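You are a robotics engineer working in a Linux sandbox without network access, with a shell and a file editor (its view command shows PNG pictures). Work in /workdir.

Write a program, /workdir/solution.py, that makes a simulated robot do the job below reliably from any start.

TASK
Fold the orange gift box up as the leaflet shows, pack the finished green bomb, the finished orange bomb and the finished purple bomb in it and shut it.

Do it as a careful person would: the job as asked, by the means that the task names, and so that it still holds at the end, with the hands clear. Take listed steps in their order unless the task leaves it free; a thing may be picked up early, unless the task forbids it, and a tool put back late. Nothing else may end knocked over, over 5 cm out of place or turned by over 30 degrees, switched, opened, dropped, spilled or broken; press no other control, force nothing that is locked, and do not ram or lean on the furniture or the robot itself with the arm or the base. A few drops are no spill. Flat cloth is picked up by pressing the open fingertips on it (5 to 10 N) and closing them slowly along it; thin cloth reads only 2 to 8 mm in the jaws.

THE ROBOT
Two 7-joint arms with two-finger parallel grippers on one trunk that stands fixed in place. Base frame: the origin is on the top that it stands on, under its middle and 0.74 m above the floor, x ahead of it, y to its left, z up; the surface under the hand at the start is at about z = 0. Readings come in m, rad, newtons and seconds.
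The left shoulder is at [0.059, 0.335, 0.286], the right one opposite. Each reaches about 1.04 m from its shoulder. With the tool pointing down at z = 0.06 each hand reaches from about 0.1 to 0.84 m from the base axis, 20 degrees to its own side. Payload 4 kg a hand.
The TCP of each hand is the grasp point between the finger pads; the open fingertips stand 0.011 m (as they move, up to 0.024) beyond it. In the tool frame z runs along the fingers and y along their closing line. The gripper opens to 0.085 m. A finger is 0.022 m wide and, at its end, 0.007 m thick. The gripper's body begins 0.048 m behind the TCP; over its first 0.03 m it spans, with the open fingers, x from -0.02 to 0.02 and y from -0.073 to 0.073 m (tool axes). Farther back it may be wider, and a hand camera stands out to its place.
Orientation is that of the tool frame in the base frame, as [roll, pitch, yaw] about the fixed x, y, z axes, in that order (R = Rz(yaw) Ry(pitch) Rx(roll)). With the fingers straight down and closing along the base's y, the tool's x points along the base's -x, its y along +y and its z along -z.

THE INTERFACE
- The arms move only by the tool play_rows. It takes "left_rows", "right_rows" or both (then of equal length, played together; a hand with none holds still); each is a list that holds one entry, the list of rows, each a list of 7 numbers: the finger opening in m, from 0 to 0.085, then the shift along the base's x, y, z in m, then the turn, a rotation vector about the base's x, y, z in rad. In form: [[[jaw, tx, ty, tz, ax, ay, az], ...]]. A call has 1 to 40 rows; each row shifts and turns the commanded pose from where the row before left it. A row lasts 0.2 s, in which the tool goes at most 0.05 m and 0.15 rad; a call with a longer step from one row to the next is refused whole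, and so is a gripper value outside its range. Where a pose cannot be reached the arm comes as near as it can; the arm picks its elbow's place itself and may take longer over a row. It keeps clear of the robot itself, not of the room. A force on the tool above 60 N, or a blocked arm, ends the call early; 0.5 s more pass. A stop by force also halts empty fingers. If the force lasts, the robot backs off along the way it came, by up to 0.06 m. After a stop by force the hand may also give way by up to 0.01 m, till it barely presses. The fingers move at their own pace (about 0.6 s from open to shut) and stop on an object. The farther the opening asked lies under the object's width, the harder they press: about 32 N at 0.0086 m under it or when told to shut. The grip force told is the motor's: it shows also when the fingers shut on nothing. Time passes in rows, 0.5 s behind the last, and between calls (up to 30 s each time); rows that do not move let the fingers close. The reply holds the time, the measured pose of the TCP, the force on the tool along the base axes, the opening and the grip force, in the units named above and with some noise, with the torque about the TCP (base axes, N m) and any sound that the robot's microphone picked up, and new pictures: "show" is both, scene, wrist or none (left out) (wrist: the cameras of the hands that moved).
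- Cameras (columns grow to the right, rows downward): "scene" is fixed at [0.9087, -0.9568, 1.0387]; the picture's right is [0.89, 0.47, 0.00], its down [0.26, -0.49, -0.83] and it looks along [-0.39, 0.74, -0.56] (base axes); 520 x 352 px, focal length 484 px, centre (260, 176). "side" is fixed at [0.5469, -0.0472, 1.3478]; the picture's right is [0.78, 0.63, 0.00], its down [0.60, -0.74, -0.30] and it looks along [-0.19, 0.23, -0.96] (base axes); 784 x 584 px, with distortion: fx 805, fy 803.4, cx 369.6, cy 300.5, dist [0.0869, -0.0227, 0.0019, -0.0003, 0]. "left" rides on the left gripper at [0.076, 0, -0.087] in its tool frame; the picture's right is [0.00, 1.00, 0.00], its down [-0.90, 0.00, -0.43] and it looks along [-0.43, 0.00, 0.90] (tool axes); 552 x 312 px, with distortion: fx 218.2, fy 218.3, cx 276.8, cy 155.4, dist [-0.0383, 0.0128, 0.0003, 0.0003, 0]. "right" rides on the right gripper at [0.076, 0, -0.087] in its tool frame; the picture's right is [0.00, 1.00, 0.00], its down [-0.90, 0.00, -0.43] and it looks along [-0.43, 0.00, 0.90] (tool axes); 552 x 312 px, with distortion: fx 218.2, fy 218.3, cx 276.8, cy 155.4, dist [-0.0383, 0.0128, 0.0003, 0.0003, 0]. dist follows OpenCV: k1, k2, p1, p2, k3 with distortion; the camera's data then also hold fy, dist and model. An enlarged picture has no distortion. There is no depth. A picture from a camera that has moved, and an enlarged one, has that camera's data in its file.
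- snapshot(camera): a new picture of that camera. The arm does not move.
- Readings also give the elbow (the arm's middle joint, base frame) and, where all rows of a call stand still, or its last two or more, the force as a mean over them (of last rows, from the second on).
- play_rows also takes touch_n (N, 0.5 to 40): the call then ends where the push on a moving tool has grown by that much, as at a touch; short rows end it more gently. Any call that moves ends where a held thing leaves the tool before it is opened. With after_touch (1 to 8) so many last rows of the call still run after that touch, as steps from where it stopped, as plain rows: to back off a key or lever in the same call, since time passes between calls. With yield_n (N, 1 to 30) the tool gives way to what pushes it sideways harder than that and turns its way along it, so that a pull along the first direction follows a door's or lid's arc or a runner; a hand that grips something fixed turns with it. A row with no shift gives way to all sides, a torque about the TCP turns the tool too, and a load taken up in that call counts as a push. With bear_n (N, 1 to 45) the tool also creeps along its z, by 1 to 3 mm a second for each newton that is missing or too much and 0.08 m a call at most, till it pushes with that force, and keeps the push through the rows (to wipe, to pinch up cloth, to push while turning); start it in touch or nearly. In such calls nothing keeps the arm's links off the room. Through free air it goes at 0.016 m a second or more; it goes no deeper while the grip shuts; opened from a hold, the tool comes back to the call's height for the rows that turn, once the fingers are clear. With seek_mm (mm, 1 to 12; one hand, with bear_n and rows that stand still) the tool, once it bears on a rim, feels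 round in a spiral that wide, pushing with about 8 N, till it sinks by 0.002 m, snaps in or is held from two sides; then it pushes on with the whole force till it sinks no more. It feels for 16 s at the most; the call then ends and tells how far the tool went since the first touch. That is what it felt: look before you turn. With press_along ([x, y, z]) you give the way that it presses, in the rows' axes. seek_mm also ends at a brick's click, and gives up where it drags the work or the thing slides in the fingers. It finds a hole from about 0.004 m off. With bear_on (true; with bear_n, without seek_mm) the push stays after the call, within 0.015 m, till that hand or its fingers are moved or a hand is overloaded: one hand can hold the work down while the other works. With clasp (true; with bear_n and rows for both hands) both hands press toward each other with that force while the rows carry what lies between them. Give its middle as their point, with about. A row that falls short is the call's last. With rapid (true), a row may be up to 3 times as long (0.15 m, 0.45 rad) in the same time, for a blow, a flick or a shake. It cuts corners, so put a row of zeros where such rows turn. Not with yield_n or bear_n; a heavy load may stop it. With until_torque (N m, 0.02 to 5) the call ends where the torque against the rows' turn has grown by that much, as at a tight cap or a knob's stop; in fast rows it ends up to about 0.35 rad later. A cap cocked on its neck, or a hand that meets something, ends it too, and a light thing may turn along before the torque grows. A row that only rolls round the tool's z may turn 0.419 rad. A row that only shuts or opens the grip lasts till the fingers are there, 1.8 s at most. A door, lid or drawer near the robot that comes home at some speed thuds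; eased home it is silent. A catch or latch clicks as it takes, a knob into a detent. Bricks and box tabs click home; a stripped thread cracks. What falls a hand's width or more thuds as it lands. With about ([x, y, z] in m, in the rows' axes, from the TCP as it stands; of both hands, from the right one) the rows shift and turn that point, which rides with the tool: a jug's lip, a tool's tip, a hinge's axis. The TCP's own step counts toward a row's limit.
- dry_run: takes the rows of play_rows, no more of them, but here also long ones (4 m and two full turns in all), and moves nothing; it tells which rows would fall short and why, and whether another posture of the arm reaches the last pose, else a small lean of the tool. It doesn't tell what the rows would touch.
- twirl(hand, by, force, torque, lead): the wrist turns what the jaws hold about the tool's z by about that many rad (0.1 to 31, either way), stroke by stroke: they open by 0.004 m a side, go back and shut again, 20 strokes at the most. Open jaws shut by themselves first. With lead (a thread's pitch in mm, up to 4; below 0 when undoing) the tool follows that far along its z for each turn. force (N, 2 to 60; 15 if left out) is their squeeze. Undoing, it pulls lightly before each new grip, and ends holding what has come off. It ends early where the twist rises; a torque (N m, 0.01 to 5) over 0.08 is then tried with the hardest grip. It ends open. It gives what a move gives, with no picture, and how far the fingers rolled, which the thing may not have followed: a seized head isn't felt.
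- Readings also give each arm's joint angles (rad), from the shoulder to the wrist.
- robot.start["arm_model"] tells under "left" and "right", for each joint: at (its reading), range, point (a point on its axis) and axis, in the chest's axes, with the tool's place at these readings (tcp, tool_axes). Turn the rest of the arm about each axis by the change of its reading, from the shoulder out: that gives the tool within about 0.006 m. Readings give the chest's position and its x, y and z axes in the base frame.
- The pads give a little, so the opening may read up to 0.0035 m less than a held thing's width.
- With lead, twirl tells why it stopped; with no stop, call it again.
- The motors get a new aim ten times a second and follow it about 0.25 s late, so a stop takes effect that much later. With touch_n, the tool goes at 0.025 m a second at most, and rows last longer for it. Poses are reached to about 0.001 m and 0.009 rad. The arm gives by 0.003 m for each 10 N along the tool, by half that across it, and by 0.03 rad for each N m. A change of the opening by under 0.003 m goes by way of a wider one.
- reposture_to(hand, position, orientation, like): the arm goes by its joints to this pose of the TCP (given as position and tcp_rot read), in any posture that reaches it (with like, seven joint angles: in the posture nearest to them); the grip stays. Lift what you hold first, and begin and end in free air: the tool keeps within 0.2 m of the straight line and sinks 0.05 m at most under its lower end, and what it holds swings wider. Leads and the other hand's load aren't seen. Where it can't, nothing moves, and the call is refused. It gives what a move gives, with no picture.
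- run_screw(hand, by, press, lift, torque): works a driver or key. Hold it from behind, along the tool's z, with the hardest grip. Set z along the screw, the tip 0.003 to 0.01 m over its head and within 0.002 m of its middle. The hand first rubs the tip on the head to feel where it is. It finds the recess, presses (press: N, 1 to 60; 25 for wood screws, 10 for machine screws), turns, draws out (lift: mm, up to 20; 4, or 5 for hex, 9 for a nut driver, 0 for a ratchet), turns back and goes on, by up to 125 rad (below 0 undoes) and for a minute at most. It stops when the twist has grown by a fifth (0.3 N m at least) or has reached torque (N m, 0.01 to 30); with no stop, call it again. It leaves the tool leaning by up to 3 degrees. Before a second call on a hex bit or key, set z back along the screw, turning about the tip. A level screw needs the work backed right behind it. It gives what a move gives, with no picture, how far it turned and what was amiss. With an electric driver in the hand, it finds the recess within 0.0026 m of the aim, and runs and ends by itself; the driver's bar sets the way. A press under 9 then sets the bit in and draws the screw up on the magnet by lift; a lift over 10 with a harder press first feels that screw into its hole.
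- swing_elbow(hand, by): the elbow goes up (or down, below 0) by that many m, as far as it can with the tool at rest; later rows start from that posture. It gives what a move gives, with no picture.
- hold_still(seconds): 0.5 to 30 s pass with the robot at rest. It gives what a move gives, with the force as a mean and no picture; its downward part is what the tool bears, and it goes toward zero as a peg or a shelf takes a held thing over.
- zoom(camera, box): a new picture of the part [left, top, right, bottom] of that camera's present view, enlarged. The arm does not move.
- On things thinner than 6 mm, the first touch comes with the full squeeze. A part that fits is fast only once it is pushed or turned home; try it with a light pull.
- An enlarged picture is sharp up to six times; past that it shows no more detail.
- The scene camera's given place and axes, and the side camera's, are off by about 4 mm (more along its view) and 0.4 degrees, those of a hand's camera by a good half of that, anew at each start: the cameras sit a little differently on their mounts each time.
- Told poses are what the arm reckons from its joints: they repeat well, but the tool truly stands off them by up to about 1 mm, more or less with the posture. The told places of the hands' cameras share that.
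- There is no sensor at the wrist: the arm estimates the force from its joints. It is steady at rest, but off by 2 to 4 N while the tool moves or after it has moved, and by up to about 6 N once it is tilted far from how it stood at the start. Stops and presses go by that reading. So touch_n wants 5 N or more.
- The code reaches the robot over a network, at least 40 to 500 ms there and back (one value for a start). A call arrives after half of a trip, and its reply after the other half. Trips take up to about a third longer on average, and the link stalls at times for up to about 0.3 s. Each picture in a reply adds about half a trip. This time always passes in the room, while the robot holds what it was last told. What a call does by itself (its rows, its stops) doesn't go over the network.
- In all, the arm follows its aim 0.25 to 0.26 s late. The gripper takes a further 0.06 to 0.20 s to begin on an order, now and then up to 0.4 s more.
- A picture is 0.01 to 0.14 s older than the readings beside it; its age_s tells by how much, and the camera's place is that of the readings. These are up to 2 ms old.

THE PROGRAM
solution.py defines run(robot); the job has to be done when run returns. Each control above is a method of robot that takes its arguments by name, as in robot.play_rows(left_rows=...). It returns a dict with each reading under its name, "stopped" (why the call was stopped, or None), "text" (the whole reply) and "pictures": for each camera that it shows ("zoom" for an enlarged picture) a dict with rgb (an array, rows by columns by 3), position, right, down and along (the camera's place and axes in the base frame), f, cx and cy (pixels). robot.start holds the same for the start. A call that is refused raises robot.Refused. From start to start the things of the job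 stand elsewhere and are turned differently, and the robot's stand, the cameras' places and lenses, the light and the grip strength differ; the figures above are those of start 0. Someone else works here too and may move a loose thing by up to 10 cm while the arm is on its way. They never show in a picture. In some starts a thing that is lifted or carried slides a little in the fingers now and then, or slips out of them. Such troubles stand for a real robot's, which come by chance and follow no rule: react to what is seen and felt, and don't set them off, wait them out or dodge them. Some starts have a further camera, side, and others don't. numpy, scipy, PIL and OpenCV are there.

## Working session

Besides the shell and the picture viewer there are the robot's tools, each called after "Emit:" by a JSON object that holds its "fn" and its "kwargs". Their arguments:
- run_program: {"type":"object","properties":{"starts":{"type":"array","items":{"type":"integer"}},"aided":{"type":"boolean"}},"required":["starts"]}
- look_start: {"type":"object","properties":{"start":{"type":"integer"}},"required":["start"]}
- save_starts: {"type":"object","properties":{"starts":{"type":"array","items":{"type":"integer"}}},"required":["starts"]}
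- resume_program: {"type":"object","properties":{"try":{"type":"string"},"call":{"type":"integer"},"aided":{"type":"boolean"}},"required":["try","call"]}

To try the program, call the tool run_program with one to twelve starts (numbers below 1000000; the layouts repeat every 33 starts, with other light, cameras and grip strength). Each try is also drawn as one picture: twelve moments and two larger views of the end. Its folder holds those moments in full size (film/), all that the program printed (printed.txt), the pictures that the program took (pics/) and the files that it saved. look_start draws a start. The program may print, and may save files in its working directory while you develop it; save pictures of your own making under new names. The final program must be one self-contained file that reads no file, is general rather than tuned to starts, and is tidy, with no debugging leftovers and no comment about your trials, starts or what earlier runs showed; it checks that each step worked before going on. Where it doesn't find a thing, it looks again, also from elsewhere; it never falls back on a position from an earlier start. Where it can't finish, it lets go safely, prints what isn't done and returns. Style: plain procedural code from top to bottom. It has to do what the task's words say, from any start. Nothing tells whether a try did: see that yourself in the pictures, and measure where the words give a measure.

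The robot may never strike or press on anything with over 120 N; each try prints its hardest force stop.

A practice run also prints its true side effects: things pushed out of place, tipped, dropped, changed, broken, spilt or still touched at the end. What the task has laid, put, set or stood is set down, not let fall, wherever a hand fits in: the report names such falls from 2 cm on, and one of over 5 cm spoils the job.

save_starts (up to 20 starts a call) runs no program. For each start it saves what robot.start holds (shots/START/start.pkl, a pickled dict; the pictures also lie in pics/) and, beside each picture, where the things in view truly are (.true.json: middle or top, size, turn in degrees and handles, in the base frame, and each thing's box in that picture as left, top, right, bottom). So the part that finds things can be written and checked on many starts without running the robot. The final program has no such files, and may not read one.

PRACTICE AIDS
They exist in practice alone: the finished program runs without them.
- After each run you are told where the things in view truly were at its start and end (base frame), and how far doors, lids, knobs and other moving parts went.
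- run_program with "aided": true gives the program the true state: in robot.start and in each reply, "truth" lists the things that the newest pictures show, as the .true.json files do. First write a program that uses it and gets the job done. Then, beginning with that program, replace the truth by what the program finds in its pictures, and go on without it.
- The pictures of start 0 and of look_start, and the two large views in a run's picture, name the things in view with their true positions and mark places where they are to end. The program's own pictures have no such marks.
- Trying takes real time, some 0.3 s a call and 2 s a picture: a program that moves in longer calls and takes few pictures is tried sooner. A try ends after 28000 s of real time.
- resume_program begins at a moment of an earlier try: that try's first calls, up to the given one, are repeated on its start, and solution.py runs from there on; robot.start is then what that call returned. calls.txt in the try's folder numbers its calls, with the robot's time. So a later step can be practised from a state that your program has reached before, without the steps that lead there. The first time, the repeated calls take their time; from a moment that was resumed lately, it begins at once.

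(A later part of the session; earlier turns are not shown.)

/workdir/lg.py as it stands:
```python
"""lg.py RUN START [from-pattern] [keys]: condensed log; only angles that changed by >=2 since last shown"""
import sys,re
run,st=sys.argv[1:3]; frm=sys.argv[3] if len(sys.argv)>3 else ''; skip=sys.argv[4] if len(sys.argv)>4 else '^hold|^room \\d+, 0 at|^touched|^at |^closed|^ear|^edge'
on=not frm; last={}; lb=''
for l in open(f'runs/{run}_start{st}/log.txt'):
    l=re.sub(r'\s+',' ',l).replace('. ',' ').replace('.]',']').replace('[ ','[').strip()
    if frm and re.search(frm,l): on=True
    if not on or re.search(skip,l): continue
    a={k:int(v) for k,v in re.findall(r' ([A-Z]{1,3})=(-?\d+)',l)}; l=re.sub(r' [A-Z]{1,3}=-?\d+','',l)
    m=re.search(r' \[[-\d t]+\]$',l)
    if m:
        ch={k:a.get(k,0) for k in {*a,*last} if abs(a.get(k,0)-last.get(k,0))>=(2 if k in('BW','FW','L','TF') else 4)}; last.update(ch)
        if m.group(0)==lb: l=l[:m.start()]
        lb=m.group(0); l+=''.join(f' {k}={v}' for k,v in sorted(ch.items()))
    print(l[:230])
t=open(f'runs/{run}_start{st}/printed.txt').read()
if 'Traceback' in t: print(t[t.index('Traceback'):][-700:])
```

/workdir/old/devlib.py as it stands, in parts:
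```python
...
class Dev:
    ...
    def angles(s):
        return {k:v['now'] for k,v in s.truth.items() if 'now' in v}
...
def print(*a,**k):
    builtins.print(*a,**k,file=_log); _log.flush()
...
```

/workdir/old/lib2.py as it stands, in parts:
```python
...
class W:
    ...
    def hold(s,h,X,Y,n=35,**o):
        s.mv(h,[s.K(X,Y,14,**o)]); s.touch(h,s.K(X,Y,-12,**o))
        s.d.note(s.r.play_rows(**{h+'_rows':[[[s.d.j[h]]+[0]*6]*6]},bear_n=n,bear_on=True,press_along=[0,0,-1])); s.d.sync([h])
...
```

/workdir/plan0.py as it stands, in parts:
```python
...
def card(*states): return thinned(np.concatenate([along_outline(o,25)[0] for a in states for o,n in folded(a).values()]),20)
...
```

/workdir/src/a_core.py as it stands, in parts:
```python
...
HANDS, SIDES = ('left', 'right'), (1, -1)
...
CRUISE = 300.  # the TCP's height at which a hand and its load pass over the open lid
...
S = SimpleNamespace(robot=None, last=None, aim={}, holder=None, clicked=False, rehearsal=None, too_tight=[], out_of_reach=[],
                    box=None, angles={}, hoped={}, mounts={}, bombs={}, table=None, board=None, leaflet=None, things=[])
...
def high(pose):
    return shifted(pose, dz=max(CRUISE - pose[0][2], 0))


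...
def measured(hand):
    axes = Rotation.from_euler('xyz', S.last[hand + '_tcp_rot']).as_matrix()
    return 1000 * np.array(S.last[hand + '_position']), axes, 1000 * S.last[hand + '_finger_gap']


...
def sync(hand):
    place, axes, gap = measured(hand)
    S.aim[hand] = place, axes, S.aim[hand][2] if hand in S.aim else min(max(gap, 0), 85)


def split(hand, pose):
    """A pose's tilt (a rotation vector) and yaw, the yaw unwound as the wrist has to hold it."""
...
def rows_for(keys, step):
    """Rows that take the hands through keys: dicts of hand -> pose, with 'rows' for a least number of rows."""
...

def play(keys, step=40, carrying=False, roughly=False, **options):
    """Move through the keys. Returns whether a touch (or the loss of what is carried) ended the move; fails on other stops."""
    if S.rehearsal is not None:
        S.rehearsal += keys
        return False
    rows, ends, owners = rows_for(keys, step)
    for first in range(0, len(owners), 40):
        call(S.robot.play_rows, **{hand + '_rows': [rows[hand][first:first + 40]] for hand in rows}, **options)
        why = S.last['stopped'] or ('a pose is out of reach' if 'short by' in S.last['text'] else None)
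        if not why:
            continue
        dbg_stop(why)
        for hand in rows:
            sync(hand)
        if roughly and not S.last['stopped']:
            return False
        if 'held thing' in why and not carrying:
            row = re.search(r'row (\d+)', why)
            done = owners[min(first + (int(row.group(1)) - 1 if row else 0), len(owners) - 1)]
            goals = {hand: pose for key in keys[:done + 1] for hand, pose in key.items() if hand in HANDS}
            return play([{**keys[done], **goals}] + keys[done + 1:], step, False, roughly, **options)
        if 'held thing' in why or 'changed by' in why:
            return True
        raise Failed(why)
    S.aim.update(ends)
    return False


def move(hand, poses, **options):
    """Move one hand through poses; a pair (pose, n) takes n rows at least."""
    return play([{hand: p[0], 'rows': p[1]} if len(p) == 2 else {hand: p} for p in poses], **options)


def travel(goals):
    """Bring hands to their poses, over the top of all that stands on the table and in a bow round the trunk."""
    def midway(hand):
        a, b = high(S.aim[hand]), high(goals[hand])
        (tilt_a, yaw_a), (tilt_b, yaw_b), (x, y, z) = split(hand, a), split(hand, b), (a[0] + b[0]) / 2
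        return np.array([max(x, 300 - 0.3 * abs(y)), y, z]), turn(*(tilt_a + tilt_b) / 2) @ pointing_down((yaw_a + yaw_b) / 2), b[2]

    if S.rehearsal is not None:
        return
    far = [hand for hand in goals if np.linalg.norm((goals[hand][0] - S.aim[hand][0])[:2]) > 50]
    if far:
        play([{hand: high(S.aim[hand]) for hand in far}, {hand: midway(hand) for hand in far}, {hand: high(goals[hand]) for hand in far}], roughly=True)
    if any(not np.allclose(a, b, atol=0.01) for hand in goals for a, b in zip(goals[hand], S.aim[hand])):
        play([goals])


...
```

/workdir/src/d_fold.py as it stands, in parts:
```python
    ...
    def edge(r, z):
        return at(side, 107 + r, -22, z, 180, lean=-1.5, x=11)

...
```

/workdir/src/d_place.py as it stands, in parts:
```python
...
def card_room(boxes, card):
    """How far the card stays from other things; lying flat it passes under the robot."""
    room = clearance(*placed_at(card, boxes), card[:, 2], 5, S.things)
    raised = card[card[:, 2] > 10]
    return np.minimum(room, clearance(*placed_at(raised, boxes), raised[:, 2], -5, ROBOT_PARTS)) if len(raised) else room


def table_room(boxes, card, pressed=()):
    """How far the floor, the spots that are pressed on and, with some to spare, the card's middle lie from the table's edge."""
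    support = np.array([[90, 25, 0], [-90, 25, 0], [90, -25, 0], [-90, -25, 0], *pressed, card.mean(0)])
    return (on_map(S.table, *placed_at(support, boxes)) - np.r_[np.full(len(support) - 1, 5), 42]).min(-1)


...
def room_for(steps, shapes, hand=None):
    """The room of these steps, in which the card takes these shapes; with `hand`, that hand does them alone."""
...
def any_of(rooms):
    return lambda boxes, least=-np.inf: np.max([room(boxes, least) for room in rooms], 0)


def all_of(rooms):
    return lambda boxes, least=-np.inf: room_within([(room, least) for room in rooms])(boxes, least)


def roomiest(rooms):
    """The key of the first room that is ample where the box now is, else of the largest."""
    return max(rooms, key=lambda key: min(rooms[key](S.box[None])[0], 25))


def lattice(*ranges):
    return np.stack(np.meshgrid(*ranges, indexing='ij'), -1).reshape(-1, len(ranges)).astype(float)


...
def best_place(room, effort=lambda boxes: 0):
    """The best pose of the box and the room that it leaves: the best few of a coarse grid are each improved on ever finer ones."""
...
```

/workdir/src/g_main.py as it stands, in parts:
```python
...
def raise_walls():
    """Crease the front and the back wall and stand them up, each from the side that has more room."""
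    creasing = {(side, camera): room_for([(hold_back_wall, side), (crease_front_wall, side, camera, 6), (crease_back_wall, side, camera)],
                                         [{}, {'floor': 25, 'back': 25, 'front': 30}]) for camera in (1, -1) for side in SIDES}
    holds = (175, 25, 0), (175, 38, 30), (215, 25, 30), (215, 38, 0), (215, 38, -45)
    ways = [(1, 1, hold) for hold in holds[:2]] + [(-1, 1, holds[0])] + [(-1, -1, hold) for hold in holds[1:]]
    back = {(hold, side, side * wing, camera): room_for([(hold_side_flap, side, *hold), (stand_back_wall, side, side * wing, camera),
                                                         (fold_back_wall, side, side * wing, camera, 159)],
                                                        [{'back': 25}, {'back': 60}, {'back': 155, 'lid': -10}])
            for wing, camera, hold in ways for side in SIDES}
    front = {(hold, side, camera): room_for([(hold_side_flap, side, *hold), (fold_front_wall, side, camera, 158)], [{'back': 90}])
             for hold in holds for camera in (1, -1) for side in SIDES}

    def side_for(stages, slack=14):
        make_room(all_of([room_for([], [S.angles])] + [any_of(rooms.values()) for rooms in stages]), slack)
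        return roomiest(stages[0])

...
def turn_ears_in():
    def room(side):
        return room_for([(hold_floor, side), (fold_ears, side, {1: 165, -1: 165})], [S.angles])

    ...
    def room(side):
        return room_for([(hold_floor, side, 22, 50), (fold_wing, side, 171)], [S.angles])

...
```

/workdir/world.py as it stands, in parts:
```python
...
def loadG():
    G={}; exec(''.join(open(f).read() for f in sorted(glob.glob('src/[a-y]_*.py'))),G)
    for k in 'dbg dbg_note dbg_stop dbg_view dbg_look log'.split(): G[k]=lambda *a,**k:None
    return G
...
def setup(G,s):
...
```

View /workdir/v/a.png

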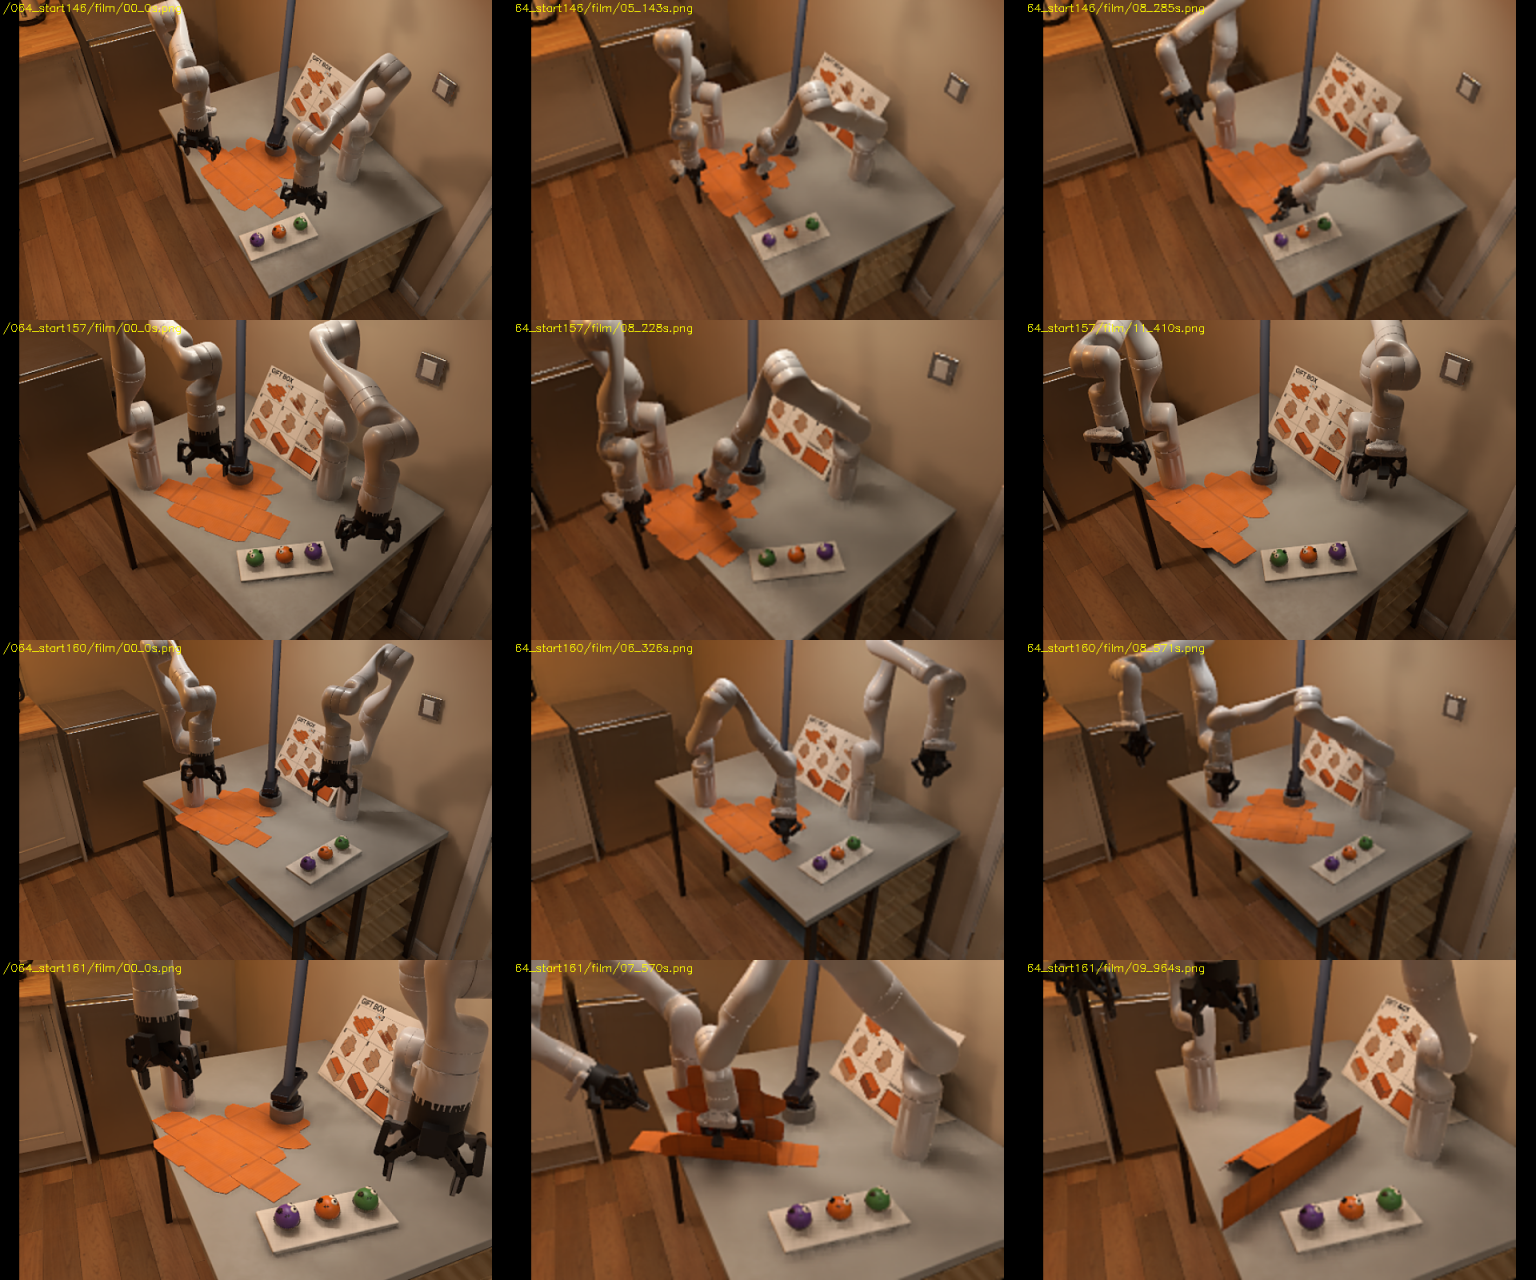

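```bash
cd /workdir; python3 lg.py 064 160 '#62 look' '^closed' | head -60 | cut -c1-260; echo; python3 lg.py 064 161 '#57 look' '^closed' | head -14 | cut -c1-260; echo; python3 lg.py 064 162 '' '^closed|^touched|^lifted|^#|^hold|^ear|^edge|^down|^press' | head -120 | cut -c1-150
```

```text
#62 look 0.95 t=719 err[1.1 -0.7 -0.1]
front crease -1 1 [269 -164 56]
hold l [-26 98 7] F[7 7 35] g0 [269 -165 56]
#63 look 1.00 t=726 err[0.8 -2.7 0.1]
touched r [-41 -142 -7] F[-0 -0 -0] g0
lifted r [-41 -142 -0] F[-2 0 -1] g0
#65 look 0.96 t=762 err[0 -0.8 -0.1]/-0
== creasing the front wall [270 -165 56]
#67 look 0.96 t=763 err[0.1 -0.6 -0.2]
front crease -1 1
hold l [-27 100 7] F[5 4 37] g0 [269 -166 56]
#68 look 0.97 t=770 err[0.3 -3 0.1]
touched r [-41 -142 -7] F[-1 -2 1] g0
lifted r [-41 -143 -1] F[-0 0 1] g0 FW=18
#70 look 0.95 t=805 err[0.2 -0.8 -0.1]/18
== creasing the front wall
#72 look 0.96 t=807 err[0.6 -0.8 -0.1]
hold l [-27 100 7] F[4 5 35] g0 [269 -167 56]
#73 look 0.97 t=814 err[0.3 -2.4 0 ]
#75 look 0.96 t=831 err[0.6 -0.4 -0.1]/18/-0/0
== creasing the back wall
#77 look 0.96 t=833 err[0.7 -0.5 -0.1]
hold l [-27 99 7] F[4 4 35] g0 [269 -168 56]
#78 look 0.95 t=840 err[0 -2.3 -0 ]
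#80 look 0.98 t=858 err[0.3 -1 -0.2]/17/-0/0
== creasing the back wall [269 -167 56]
#82 look 0.95 t=860 err[0.5 -0.9 -0.1]
hold l [-26 100 7] F[6 6 36] g0 [269 -168 56]
#83 look 0.95 t=866 err[-0 -2.3 0 ]
#85 look 0.95 t=884 err[0.5 -0.3 -0.1]/32/15/15
== creasing the back wall [267 -167 56 t15] BW=15 FW=32
#87 look 0.94 t=886 err[0.6 -0.3 -0.1]
back wall (175, 38, 30) -1 [1, -1]
hold l [180 -6 8] F[2 7 44] g79 [268 -168 56] BW=8
#88 look 0.90 t=892 err[0.1 -3.1 -0.2]/0
stood r [111 225 110] F[1 -1 -1] g0 [278 -173 58] BW=10 L=16 TF=-4
STOP stopped in row 36 (right hand): the force on the tool passed its limit at 65 N (the readings are from after the stop); the commanded pose is now the measured one
FAILED standing the back wall up: stopped in row 36 (right hand): the force on the tool passed its limit at 65 N (the readings are from after the stop); the commanded pose is now the measured one [427 -209 95] BW=0 L=85 RLW=22 TF=
SOUND heard: thud
#90 look 0.00 t=962 err[79.5 -3.4 177.8]/8/42 E++=0/1 E-+=0/0
#92 look 0.00 t=968 err[79.5 -3.4 177.8]/8/31/8/42/-6 E++=0/1 E+-=0/1 W+=0/14 O+=0/-4 T+=0/-2 I+=0/-2 E-+=0/0 E--=0/0 W-=0/0 O-=0/0 T-=0/-0 I-=0/-0
#94 look 0.64 t=996 err[79.5 -3.4 177.8]/8/31/8/42/-6 E++=0/1 E+-=0/1 W+=0/14 O+=0/-4 T+=0/-2 I+=0/-2 E-+=0/0 E--=0/0 W-=0/0 O-=0/0 T-=0/-0 I-=0/-0
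#96 look 0.73 t=1023 err[79.5 -3.4 177.8]/8/31/8/42/-6 E++=0/1 E+-=0/1 W+=0/14 O+=0/-4 T+=0/-2 I+=0/-2 E-+=0/0 E--=0/0 W-=0/0 O-=0/0 T-=0/-0 I-=0/-0
#98 look 0.53 t=1050 err[79.5 -3.4 177.8]/8/31/8/42/-6 E++=0/1 E+-=0/1 W+=0/14 O+=0/-4 T+=0/-2 I+=0/-2 E-+=0/0 E--=0/0 W-=0/0 O-=0/0 T-=0/-0 I-=0/-0
end [189 -168 -122 t8] BW=8 L=42 RLW=14 ROW=-4
clock 1089.7 {'green': array([-466., -146., 38]), 'orange': array([-452., -57., 38]), 'purple': array([-440., 32., 38])}

#57 look 0.94 t=679 err[0.3 -1.6 -0.2]
STOP stopped in row 40 (left hand): the force on the tool passed its limit at 70 N (the readings are from after the stop); the commanded pose is now the measured one
FAILED turning the ears in: stopped in row 40 (left hand): the force on the tool passed its limit at 70 N (the readings are from after the stop); the commanded pose is now the measured one [257 -9 -21] BW=92 FW=89 L=87 LBE=90 LFE=
#59 look 0.76 t=723 err[-2.7 -1.2 -0.1]
== turning the ears in [255 -28 -21] L=53
room -2, 24 at [242.5 -12 -25 ]
carried to [242.5 -12 -25 ] l [30 -50 200] F[0 -0 -0] g30 [287 77 -19 t84] L=49 RFE=-4 TF=-8
#61 look 0.33 t=749 err[-29.6 -45.8 -6 ]
#63 look 0.48 t=754 err[-29.6 -45.8 -6 ]/84/89/92/49/-8 E++=-12/-12 E+-=-11/-4 W+=0/1 O+=0/1 T+=0/0 I+=0/-0 E-+=87/90 E--=95/94 W-=0/0 O-=0/2 T-=0/0 I-=0/0
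#65 look 0.58 t=783 err[-29.6 -45.8 -6 ]/84/89/92/49/-8 E++=-12/-12 E+-=-11/-4 W+=0/1 O+=0/1 T+=0/0 I+=0/-0 E-+=87/90 E--=95/94 W-=0/0 O-=0/2 T-=0/0 I-=0/0
#67 look 0.63 t=813 err[-23.5 -67.2 -0.6]/84/89/92/49/-8 E++=-13/-12 E+-=51/-4 W+=-36/1 O+=112/1 T+=110/0 I+=112/-0 E-+=6/90 E--=96/94 W-=-5/0 O-=3/2 T-=63/0 I-=112/0
carried to [305 -30 -45] l [29 -51 200] F[-0 -1 -0] g30
#69 look 0.16 t=868 err[32.9 -63.8 -26 ]
#71 look 0.57 t=873 err[32.9 -63.8 -26 ]/84/89/92/49/-8 E++=-13/-12 E+-=51/-4 W+=-36/1 O+=112/1 T+=110/0 I+=112/-0 E-+=6/90 E--=96/94 W-=-5/0 O-=3/2 T-=63/0 I-=112/0

green [269 -259 37.5] 0.61
purple [227 -435 37.5] 0.52
orange [248 -348 37.5] 0.65
room -32, 10 at [275 189 118] [141 80 -81]
pushed to [81.6 19.7 -75.6] r [-141 216 129] F[0 0 1] g0 [93 41 -78]
pushed to [81.2 91.9 -43.3] l [112 246 130] F[0 2 -1] g0 [80 104 -52]
pushed to [155.2 138.3 -15.7] l [229 -63 130] F[1 0 0] g0 [154 135 -31]
pushed to [82.7 48.2 -52.6] l [46 299 130] F[-0 3 1] g0 [81 55 -49]
pushed to [154.4 93.1 -12.8] l [230 -62 131] F[0 1 1] g0 [151 104 -19]
pushed to [179.4 188.5 14.3] l [190 -65 131] F[-0 -0 0] g0 [164 184 14]
STOP a pose is out of reach right hand out of reach, approached as far as the arm can: row 12 (row 12: joint 4, 6 at its end (1 is at the shoulder); s
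pushed to [163.6 164.7 7 ] r [188 65 129] F[0 -0 1] g0 [161 166 7]
pushed to [168.1 257.2 40.9] l [189 -66 129] F[1 -0 1] g0 [145 241 39]
pushed to [136.8 268.1 51.4] l [228 -65 130] F[2 1 -1] g0 [130 259 51]
pushed to [193.2 356.2 81.2] r [-167 -85 131] F[-0 -1 0] g0 [198 338 73]
pushed to [202.7 350.9 76.4] r [-165 -84 131] F[-0 1 0] g0 [204 344 75]
pushed to [185.7 350.4 82 ] l [228 -63 131] F[1 -2 -1] g0 [189 347 82]
pushed to [259 372.9 117.6] r [-226 63 131] F[-0 1 -0] g0 [250 378 112]
pushed to [266.8 255.4 84.4] l [168 -84 131] F[1 0 -1] g0 [283 255 90]
pushed to [261.2 123.3 72.1] l [265 -28 131] F[2 -1 -0] g0 [256 126 73]
pushed to [222.7 70.9 69.8] l [262 -27 130] F[1 -1 -2] g0 [230 72 70]
pushed to [267.2 77.9 87.3] l [-229 63 130] F[0 -0 1] g0 [259 71 81]
pushed to [240.1 174.7 98.4] l [-167 -83 131] F[0 -1 -1] g0 [243 170 101]
pushed to [273.2 187.9 118.1] l [-227 63 131] F[1 -3 -0] g0 [272 185 112]
pushed to [263.7 184.3 113.9] l [80 -134 131] F[-1 -2 0] g0 [267 185 114]
pushed to [274.4 192.6 117.6] l [-187 65 131] F[-1 -1 0] g0 [275 191 117]
front crease 1 -1
== creasing the front wall FW=18
room 2, 10 at [262.5 194 122 ]
== creasing the back wall [271 191 117 t22] BW=22 FW=22
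room 2, 6 at [280 200 118]
back wall (175, 38, 30) -1 [-1, 1]
stood r [-114 229 109] F[1 -1 1] g0 [275 192 117] BW=74
held r [-50 9 25] F[0 2 10] g0 [277 193 117] BW=151 LBE=-34 RBE=-34
== standing the back wall up [276 193 118] BW=90 LBE=-17 RBE=-17 TF=-3
room -14, 25 at [222.5 194 90.5]
front wall (175, 38, 30) -1 -1
held r [53 -15 23] F[-1 -2 11] g0 [276 192 117] FW=150 LFE=-28 RFE=-28
== standing the front wall up FW=90 LFE=-13 RFE=-13
room -76, 26 at [220 262 89.5]
carried to [220 262 89.5] r [-34 -52 199] F[1 1 -0] g30 [222 262 90] BW=88
== turning the ears in [222 264 90] BW=82 FW=82 RBE=90 RFE=95
room -79, 9 at [235 354 86.5]
carried to [255 300 90] r [-30 -52 199] F[1 1 0] g30 [257 300 90] FW=90
carried to [235 354 86.5] l [31 -54 200] F[0 -1 1] g30 [238 354 86]
== turning the ears in [238 355 86] BW=79 FW=82 LBE=92 LFE=93
room -15, 23 at [250 360 69.5]
carried to [330 360 75] l [30 -51 200] F[1 0 1] g30 [331 361 75] FW=90
carried to [250 360 69.5] l [31 -52 200] F[2 0 0] g30 [251 360 69]
== creasing a side flap [252 363 69] RIW=8 ROW=8 RWT=8
rolled l [101 -12 31] F[3 1 -0] g20 [254 371 69] BW=86 RIW=62 ROW=90 RWT=100
SOUND heard: click
== rolling a side wall [254 372 69] RFE=90 RIW=84 RWT=96
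room -25, 13 at [210 183 89]
carried to [255 330 75] l [31 -53 197] F[1 0 -0] g30 [257 330 75]
carried to [210 183 89] r [-31 -51 200] F[0 -0 0] g30 [211 182 89]
== creasing a side flap [210 182 89] LOW=13 LWT=6
rolled r [-99 -11 32] F[0 0 0] g20 LIW=62 LOW=90 LWT=100
SOUND heard: click
== rolling a side wall [210 180 89] LIW=89 LWT=90
room 8, 13 at [210 183 89]
rolled r [-100 -12 31] F[-1 -1 -1] g19 [210 179 89]
== rolling a side wall [210 180 89]
room 9, 13 at [210 183 89]
room 7, 13 at [210 183 89] [209 179 88] BW=89
rolled r [-100 -13 32] F[1 -1 1] g19 [209 178 88]
== rolling a side wall
room 7, 13 at [210 183 89]
== rolling a side wall
room 6, 13 at [210 183 89]
== rolling a side wall [209 179 88]
room -10, 24 at [215 217 85]
carried to [215 217 85] r [29 -53 199] F[1 -0 1] g30 [219 218 85]
elbow [-99.4 49.9 -28.8] [-37.5 16.8 -3 ] clock: 1815.5
left_position: [0.2825, 0.4161, 0.2391]
left_tcp_rot: [3.025, 0.326, 1.122]
left_contact_force: [1.2, 1.3, -0.8]
left_moment: [-0.34, 0
== turning a wing in BW=91 RLW=101
room -118, 25 at [240 329 95]
carried to [230 240 90] r [-29 -51 199] F[1 0 1] g30 [230 241 90]
carried to [230 240 90] r [-30 -51 198] F[0 -1 0] g30 [231 240 90]
carried to [230 240 90] r [-29 -51 198] F[1 -1 0] g30 [231 241 90]
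carried to [230 240 90] r [-29 -50 198] F[0 -0 2] g30 [230 240 90]
FAILED turning a wing in: there is no room for the next step
== turning a wing in
room -73, 25 at [240 329 95]
carried to [230 240 90] r [-31 -52 200] F[1 -0 0] g30 [232 241 90]
carried to [230 240 90] r [-30 -53 200] F[1 -0 1] g30 [233 240 90]
carried to [230 240 90] r [-29 -53 199] F[0 -1 1] g30 [233 241 90]
carried to [240 329 95] l [-29 -50 201] F[1 -0 -0] g30 [240 330 95]
== turning a wing in [239 331 96] LLW=102
room -46, 27 at [215 160 90.5]
STOP a pose is out of reach right hand out of reach, approached as far as the arm can: row 26 (row 26: joint 4 at its end (1 is at the shoulder); shor
carried to [215 160 90.5] r [-31 -52 200] F[0 -1 0] g30 [218 161 90]
bent r [-42 130 136] F[0 4 6] g2 BW=84 L=-50 RWT=92 TF=91
STOP stopped in row 3 (left hand): the held thing left the tool; the commanded pose is now the measured one
== creasing the tuck [219 161 90] BW=88 L=-26
room -65, 16 at [247.5 234 115 ]
carried to [247.5 234 115 ] l [-31 -51 199] F[2 -2 -1] g30 [248 234 115] TF=46
grip green left 20 35
STOP stopped in row 3 (left hand): the held thing left the tool; the commanded pose is now the measured one
== packing the green bomb
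grip orange left 20 85
STOP stopped in row 3 (left hand): the held thing left the tool; the commanded pose is now the measured one
STOP stopped in row 6 (left hand): the force on the tool passed its limit at 60 N (the readings are from after the stop); the commanded pose is now th
FAILED packing the orange bomb: stopped in row 6 (left hand): the force on the tool passed its limit at 60 N (the readings are from after the stop); t
== packing the orange bomb [246 237 115] RIW=88
lie (np.float64(0.0), np.float64(0.0))
grip orange left 20 26
lie (np.float64(0.0), np.float64(0.0))
== packing the orange bomb
lie (np.float64(110.0), np.float64(190.0))
lie (np.float64(110.0), np.float64(20.0))
lie (np.float64(110.0), np.float64(190.0))
lie (np.float64(110.0), np.float64(20.0))
stand right 20.0 -5 55.0 -24.889401251914535 135 8.131386653356437 [360 -120 31] BW=0 FW=0 L=0 LBE=0 LFE=0 LIW=0 LLW=0 LOW=0 LWT=0 RBE=0 RFE=0 RIW=0 R
FAILED packing the orange bomb: the fallen orange bomb was not gripped [246 237 115] BW=88 FW=90 L=-26 LBE=89 LFE=90 LIW=90 LLW=102 LOW=90 LWT=89 RBE=
== packing the orange bomb
lie (np.float64(110.0), np.float64(180.0))Exception ignored on flushing sys.stdout:
BrokenPipeError: [Errno 32] Broken pipe
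```

```bash
cd /workdir; python3 - <<'EOF'
import re
def sub(f,a,b,n=1):
    s=open(f).read(); assert s.count(a)>=1,(f,a); open(f,'w').write(s.replace(a,b) if n==0 else s.replace(a,b,n))
# drift correction, unwinding up high
sub('src/a_core.py',"""    S.aim.update(ends)
    return False
""","""    S.aim.update(ends)
    for hand in rows:
        if ends[hand][0][2] > 110 and np.linalg.norm(measured(hand)[0] - ends[hand][0]) > 1.5:
            sync(hand)
    return False
""")
sub('src/a_core.py','''"""Move through the keys. Returns whether a touch (or the loss of what is carried) ended the move; fails on other stops."""''',
'''"""Move through the keys. Returns whether a touch (or the loss of what is carried) ended the move; fails on other stops.

    Rows are relative, so their errors add up; in free air the reckoning is set right by the readings."""''')
sub('src/a_core.py',"""    if any(not np.allclose(a, b, atol=0.01) for hand in goals for a, b in zip(goals[hand], S.aim[hand])):""",
"""    if any(not np.allclose(a, b, atol=slack) for hand in goals for a, b, slack in zip(goals[hand], S.aim[hand], (3, 0.02, 0.1))):""")
sub('src/a_core.py',"""    \"\"\"Move one hand through poses; a pair (pose, n) takes n rows at least.\"\"\"
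    return play([{hand: p[0], 'rows': p[1]} if len(p) == 2 else {hand: p} for p in poses], **options)
""","""    \"\"\"Move one hand through poses; a pair (pose, n) takes n rows at least.\"\"\"
    return play([{hand: p[0], 'rows': p[1]} if len(p) == 2 else {hand: p} for p in poses], **options)
""")
sub('src/a_core.py',"""    rows, ends, owners = rows_for(keys, step)
""","""    keys = unwound(keys)
    rows, ends, owners = rows_for(keys, step)
""")
sub('src/a_core.py',"""def play(keys,""","""def unwound(keys):
    \"\"\"The keys, with a way up over the lid and down again wherever a wrist has to turn far in free air.\"\"\"
    now, safe = dict(S.aim), []
    for key in keys:
        far = [hand for hand in HANDS if hand in key and 90 < min(now[hand][0][2], key[hand][0][2]) < CRUISE - 1
               and abs(split(hand, key[hand])[1] - split(hand, now[hand])[1]) > 185]
        safe += [{hand: high(poses[hand]) for hand in far} for poses in (now, key) if far] + [key]
        now.update(key)
    return safe


def play(keys,""")
# support
sub('src/d_place.py','''    """How far the floor, the spots that are pressed on and, with some to spare, the card's middle lie from the table's edge."""
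    support = np.array([[90, 25, 0], [-90, 25, 0], [90, -25, 0], [-90, -25, 0], *pressed, card.mean(0)])''',
'''    """How far the floor's middle part, the spots that bear a load and, with some to spare, the card's middle lie from the table's edge."""
    support = np.array([*lattice((-45, 45), (-20, 20), [0]), *pressed, card.mean(0)])''')
sub('src/d_place.py',"raised = card[card[:, 2] > 10]","raised = card[card[:, 2] > 14]")
sub('src/g_main.py',"[{}, {'floor': 25, 'back': 25, 'front': 30}]) for camera","""[{}] + [{'floor': a, 'back': a, 'front': 18 + a / 4} for a in (25, 55)])
                for camera""")
sub('src/g_main.py',"[{'back': 25}, {'back': 60}, {'back': 155, 'lid': -10}])","[{'back': 25}, {'back': 10}, {'back': 60}, {'back': 155, 'lid': -10}])")
EOF
cat > plan13.py <<'EOF'
"""margins of the first stages on true layouts"""
import sys,time,world
G=world.loadG(); globals().update({k:v for k,v in G.items() if not k.startswith('__')}); np.set_printoptions(precision=0,suppress=True,linewidth=200)
class Stop(Exception): pass
def mr(room,slack=5):
    g,m=best_place(room); print('  now %.0f best %.0f at'%(room(S.box[None])[0],m),g); S.box=g
G['make_room']=mr
def held(hold,steps,hoped): print('     ',hold[0].__name__,hold[1:],[(s[0].__name__,s[1:]) for s in steps]); S.angles.update(hoped)
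G['held']=held
for N in map(int,sys.argv[1:]):
    world.setup(G,N); S.angles={}; print('layout',N,S.box); raise_walls(); turn_ears_in()
EOF
python3 plan13.py 14 25 > o1.txt & python3 plan13.py 28 29 > o2.txt; wait; cat o1.txt o2.txt
```

```text
layout 14 [ 204. -101.   58.]
  now -28 best 4 at [ 295. -180.   59.]
      hold_back_wall (-1,) [('crease_front_wall', (-1, 1, 6.0))]
  now 4 best 4 at [ 295. -180.   59.]
      hold_back_wall (-1,) [('crease_back_wall', (-1, 1))]
  now 4 best 21 at [ 195. -109. -150.]
      hold_side_flap (1, 215, 38, -45) [('stand_back_wall', (1, -1, -1)), ('fold_back_wall', (1, -1, -1, 158))]
  now 23 best 26 at [ 205. -100.   91.]
      hold_side_flap (1, 175, 38, 30) [('fold_front_wall', (1, 1, 157))]
  now -64 best 24 at [ 265. -149.   95.]
      hold_floor (-1,) [('fold_ears', (-1, {1: 165, -1: 165}))]
  now -174 best 25 at [230. 177.  78.]
      hold_floor (1,) [('fold_ears', (1, {1: 165, -1: 165}))]
layout 25 [168. -54.  68.]
  now -42 best 12 at [ 222.  -83. -165.]
      hold_back_wall (1,) [('crease_front_wall', (1, 1, 6.0))]
  now -3 best 10 at [ 228.  -94. -162.]
      hold_back_wall (1,) [('crease_back_wall', (1, 1))]
  now 12 best 18 at [ 212. -117. -158.]
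      hold_side_flap (1, 215, 38, 0) [('stand_back_wall', (1, -1, -1)), ('fold_back_wall', (1, -1, -1, 158))]
  now 18 best 25 at [ 215. -132.   91.]
      hold_side_flap (-1, 175, 38, 30) [('fold_front_wall', (-1, 1, 157))]
  now -35 best 25 at [ 255. -148.   96.]
      hold_floor (-1,) [('fold_ears', (-1, {1: 165, -1: 165}))]
  now -196 best 24 at [215. 232.  82.]
      hold_floor (1,) [('fold_ears', (1, {1: 165, -1: 165}))]
layout 28 [ 175. -195.   59.]
  now -61 best 24 at [ 255.  -75. -156.]
      hold_back_wall (1,) [('crease_front_wall', (1, 1, 6.0))]
  now 24 best 24 at [ 255.  -75. -156.]
      hold_back_wall (1,) [('crease_back_wall', (1, 1))]
  now 26 best 25 at [ 242.  -66. -166.]
      hold_side_flap (1, 175, 38, 30) [('stand_back_wall', (1, -1, -1)), ('fold_back_wall', (1, -1, -1, 158))]
  now 10 best 26 at [240. -66.  90.]
      hold_side_flap (1, 175, 38, 30) [('fold_front_wall', (1, 1, 157))]
  now -75 best 24 at [ 290. -120.   98.]
      hold_floor (-1,) [('fold_ears', (-1, {1: 165, -1: 165}))]
  now -189 best 24 at [ 252. -180.   62.]
      hold_floor (1,) [('fold_ears', (1, {1: 165, -1: 165}))]
layout 29 [ 231. -112.   67.]
  now -24 best 23 at [ 255.  -77. -156.]
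      hold_back_wall (1,) [('crease_front_wall', (1, 1, 6.0))]
  now 23 best 23 at [ 255.  -77. -156.]
      hold_back_wall (1,) [('crease_back_wall', (1, 1))]
  now 24 best 26 at [ 250.  -57. -166.]
      hold_side_flap (1, 175, 38, 30) [('stand_back_wall', (1, -1, -1)), ('fold_back_wall', (1, -1, -1, 158))]
  now 15 best 26 at [248. -57.  90.]
      hold_side_flap (1, 175, 38, 30) [('fold_front_wall', (1, 1, 157))]
  now -80 best 24 at [285. -92. 102.]
      hold_floor (-1,) [('fold_ears', (-1, {1: 165, -1: 165}))]
  now -194 best 24 at [242. -12. -25.]
      hold_floor (1,) [('fold_ears', (1, {1: 165, -1: 165}))]
```

```bash
cd /workdir; cat > plan14.py <<'EOF'
"""breakdown of margins"""
import sys,time,world
G=world.loadG(); globals().update({k:v for k,v in G.items() if not k.startswith('__')}); np.set_printoptions(precision=0,suppress=True,linewidth=200)
_rw=room_within
def rw(limits):
    r=_rw(limits); r.limits=limits; return r
G['room_within']=rw
def why(room,b):
    return ' '.join('%s=%.0f'%(l[0].__name__[:4],l[0](np.array([b],float),*l[1:])[0]) for l in room.limits)
def rooms():
    creasing = {(side, camera): room_for([(hold_back_wall, side), (crease_front_wall, side, camera, 6), (crease_back_wall, side, camera)],
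                                         [{}] + [{'floor': a, 'back': a, 'front': 18 + a / 4} for a in (25, 55)]) for camera in (1, -1) for side in SIDES}
    holds = (175, 25, 0), (175, 38, 30), (215, 25, 30), (215, 38, 0), (215, 38, -45)
    ways = [(1, 1, hold) for hold in holds[:2]] + [(-1, 1, holds[0])] + [(-1, -1, hold) for hold in holds[1:]]
    back = {(hold, side, side * wing, camera): room_for([(hold_side_flap, side, *hold), (stand_back_wall, side, side * wing, camera),
                                                         (fold_back_wall, side, side * wing, camera, 159)],
                                                        [{'back': 25}, {'back': 10}, {'back': 60}, {'back': 155, 'lid': -10}])
            for wing, camera, hold in ways for side in SIDES}
    return creasing,back
if __name__=='__main__':
  for N in map(int,sys.argv[1:]):
    world.setup(G,N); S.angles={}; print('layout',N,S.box); cr,bk=rooms()
    for yaw in (45,55,65,75,85,95,105):
        P=lattice(range(200,400,8),range(-280,-40,8),[yaw]); m=all_of([any_of(cr.values()),any_of(bk.values())])(P,-40); b=P[m.argmax()]; S.box=b
        k1,k2=roomiest(cr),roomiest(bk); print(b,'%.0f'%m.max(),k1,why(cr[k1],b),'|',k2,why(bk[k2],b))
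EOF
python3 plan14.py 14 25 > o1.txt & python3 plan14.py 28 29 > o2.txt; wait; cat o1.txt o2.txt
```

```text
layout 14 [ 204. -101.   58.]
[ 256. -232.   45.] -2 (-1, 1) tabl=4 card=-2 arm_=107 ball=115 arm_=4 ball=78 arms=131 | ((215, 25, 30), -1, 1, -1) tabl=-1 card=7 arm_=95 ball=57 arm_=71 ball=38 arms=15
[ 288. -184.   55.] 1 (-1, 1) tabl=6 card=13 arm_=87 ball=107 arm_=34 ball=135 arms=154 | ((215, 38, -45), -1, 1, -1) tabl=6 card=1 arm_=92 ball=4 arm_=88 ball=38 arms=57
[ 304. -168.   65.] -0 (-1, 1) tabl=1 card=9 arm_=70 ball=112 arm_=56 ball=165 arms=154 | ((215, 38, -45), -1, 1, -1) tabl=1 card=3 arm_=34 ball=-0 arm_=69 ball=30 arms=66
[ 288. -184.   75.] -10 (-1, 1) tabl=-9 card=43 arm_=45 ball=106 arm_=56 ball=155 arms=156 | ((175, 38, 30), -1, 1, -1) tabl=-9 card=-7 arm_=176 ball=-7 arm_=31 ball=-10 arms=89
[ 320. -128.   85.] -9 (-1, 1) tabl=9 card=1 arm_=34 ball=106 arm_=89 ball=110 arms=142 | ((175, 38, 30), -1, 1, -1) tabl=9 card=-2 arm_=155 ball=-9 arm_=25 ball=-7 arms=91
[ 344. -112.   95.] -7 (-1, 1) tabl=1 card=1 arm_=16 ball=106 arm_=112 ball=96 arms=142 | ((215, 38, 0), -1, 1, -1) tabl=1 card=1 arm_=-2 ball=-4 arm_=23 ball=-7 arms=132
[352. -96. 105.] -7 (1, 1) tabl=4 card=3 arm_=149 ball=6 arm_=-7 ball=135 arms=98 | ((175, 38, 30), -1, 1, -1) tabl=4 card=3 arm_=56 ball=-5 arm_=13 ball=-7 arms=105
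layout 25 [168. -54.  68.]
[ 248. -232.   45.] -6 (-1, 1) tabl=4 card=-6 arm_=104 ball=109 arm_=-1 ball=70 arms=131 | ((215, 25, 30), -1, 1, -1) tabl=-1 card=1 arm_=101 ball=63 arm_=66 ball=38 arms=18
[ 272. -200.   55.] -4 (-1, 1) tabl=1 card=-1 arm_=83 ball=104 arm_=25 ball=115 arms=154 | ((175, 38, 30), -1, 1, -1) tabl=1 card=-4 arm_=125 ball=32 arm_=80 ball=27 arms=46
[ 264. -208.   65.] -10 (-1, 1) tabl=-9 card=4 arm_=59 ball=106 arm_=32 ball=116 arms=161 | ((175, 38, 30), -1, 1, -1) tabl=-9 card=-10 arm_=169 ball=10 arm_=45 ball=-7 arms=82
[ 288. -176.   75.] -17 (-1, 1) tabl=-9 card=-17 arm_=45 ball=106 arm_=57 ball=158 arms=153 | ((215, 25, 30), -1, 1, -1) tabl=-9 card=-17 arm_=133 ball=-15 arm_=30 ball=-11 arms=60
[ 288. -176.   85.] -16 (-1, 1) tabl=-11 card=-1 arm_=20 ball=106 arm_=66 ball=167 arms=153 | ((175, 38, 30), -1, 1, -1) tabl=-11 card=-16 arm_=142 ball=-14 arm_=0 ball=-16 arms=98
[ 320. -136.   95.] -11 (-1, 1) tabl=-9 card=1 arm_=7 ball=106 arm_=96 ball=137 arms=145 | ((215, 25, 30), -1, 1, -1) tabl=-9 card=1 arm_=76 ball=-11 arm_=3 ball=-11 arms=70
[ 336. -128.  105.] -22 (-1, 1) tabl=-16 card=-18 arm_=-12 ball=106 arm_=112 ball=113 arms=145 | ((175, 38, 30), -1, 1, -1) tabl=-16 card=-18 arm_=48 ball=10 arm_=2 ball=-22 arms=105
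layout 28 [ 175. -195.   59.]
[ 336. -120.   45.] 7 (-1, 1) tabl=26 card=40 arm_=121 ball=127 arm_=51 ball=191 arms=131 | ((215, 38, 0), -1, 1, -1) tabl=12 card=14 arm_=121 ball=48 arm_=109 ball=69 arms=7
[ 336. -128.   55.] 7 (-1, 1) tabl=12 card=11 arm_=98 ball=132 arm_=64 ball=200 arms=147 | ((215, 38, 0), -1, 1, -1) tabl=12 card=7 arm_=168 ball=17 arm_=90 ball=72 arms=30
[ 328. -128.   65.] 9 (-1, 1) tabl=12 card=15 arm_=77 ball=115 arm_=72 ball=202 arms=146 | ((175, 38, 30), -1, 1, -1) tabl=12 card=9 arm_=141 ball=20 arm_=74 ball=38 arms=34
[ 320. -144.   75.] 1 (-1, 1) tabl=1 card=40 arm_=56 ball=114 arm_=77 ball=201 arms=148 | ((175, 38, 30), -1, 1, -1) tabl=1 card=1 arm_=182 ball=10 arm_=51 ball=7 arms=81
[336. -88.  85.] -7 (-1, 1) tabl=26 card=-1 arm_=44 ball=107 arm_=104 ball=188 arms=132 | ((215, 25, 30), -1, 1, -1) tabl=26 card=-6 arm_=118 ball=-7 arm_=34 ball=7 arms=56
[360. -96.  95.] -7 (-1, 1) tabl=1 card=9 arm_=23 ball=119 arm_=123 ball=175 arms=140 | ((175, 38, 30), -1, 1, -1) tabl=1 card=9 arm_=129 ball=-7 arm_=35 ball=-7 arms=96
[352. -96. 105.] -7 (1, 1) tabl=4 card=40 arm_=149 ball=109 arm_=-7 ball=135 arms=98 | ((175, 38, 30), -1, 1, -1) tabl=4 card=40 arm_=56 ball=-3 arm_=13 ball=-7 arms=105
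layout 29 [ 231. -112.   67.]
[ 336. -120.   45.] 7 (-1, 1) tabl=26 card=23 arm_=121 ball=94 arm_=51 ball=191 arms=131 | ((215, 38, 0), -1, 1, -1) tabl=12 card=14 arm_=121 ball=25 arm_=109 ball=65 arms=7
[ 312. -160.   55.] 6 (-1, 1) tabl=6 card=7 arm_=93 ball=118 arm_=48 ball=165 arms=153 | ((175, 38, 30), -1, 1, -1) tabl=6 card=7 arm_=108 ball=54 arm_=97 ball=49 arms=15
[ 312. -152.   65.] 3 (-1, 1) tabl=6 card=4 arm_=72 ball=110 arm_=61 ball=178 arms=150 | ((175, 38, 30), -1, 1, -1) tabl=6 card=3 arm_=148 ball=10 arm_=71 ball=37 arms=51
[ 296. -168.   75.] -8 (-1, 1) tabl=1 card=29 arm_=48 ball=106 arm_=62 ball=169 arms=152 | ((175, 38, 30), -1, 1, -1) tabl=1 card=-8 arm_=179 ball=-5 arm_=36 ball=-7 arms=86
[ 320. -128.   85.] -10 (-1, 1) tabl=9 card=3 arm_=34 ball=106 arm_=89 ball=193 arms=142 | ((215, 25, 30), -1, 1, -1) tabl=9 card=-2 arm_=110 ball=-10 arm_=25 ball=-7 arms=62
[ 344. -112.   95.] -9 (-1, 1) tabl=1 card=4 arm_=16 ball=106 arm_=112 ball=157 arms=142 | ((215, 38, 0), -1, 1, -1) tabl=1 card=4 arm_=-2 ball=-9 arm_=23 ball=-7 arms=132
[352. -96. 105.] -7 (1, 1) tabl=4 card=7 arm_=149 ball=82 arm_=-7 ball=135 arms=98 | ((215, 25, 30), -1, 1, -1) tabl=4 card=7 arm_=36 ball=-0 arm_=13 ball=-7 arms=71
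```

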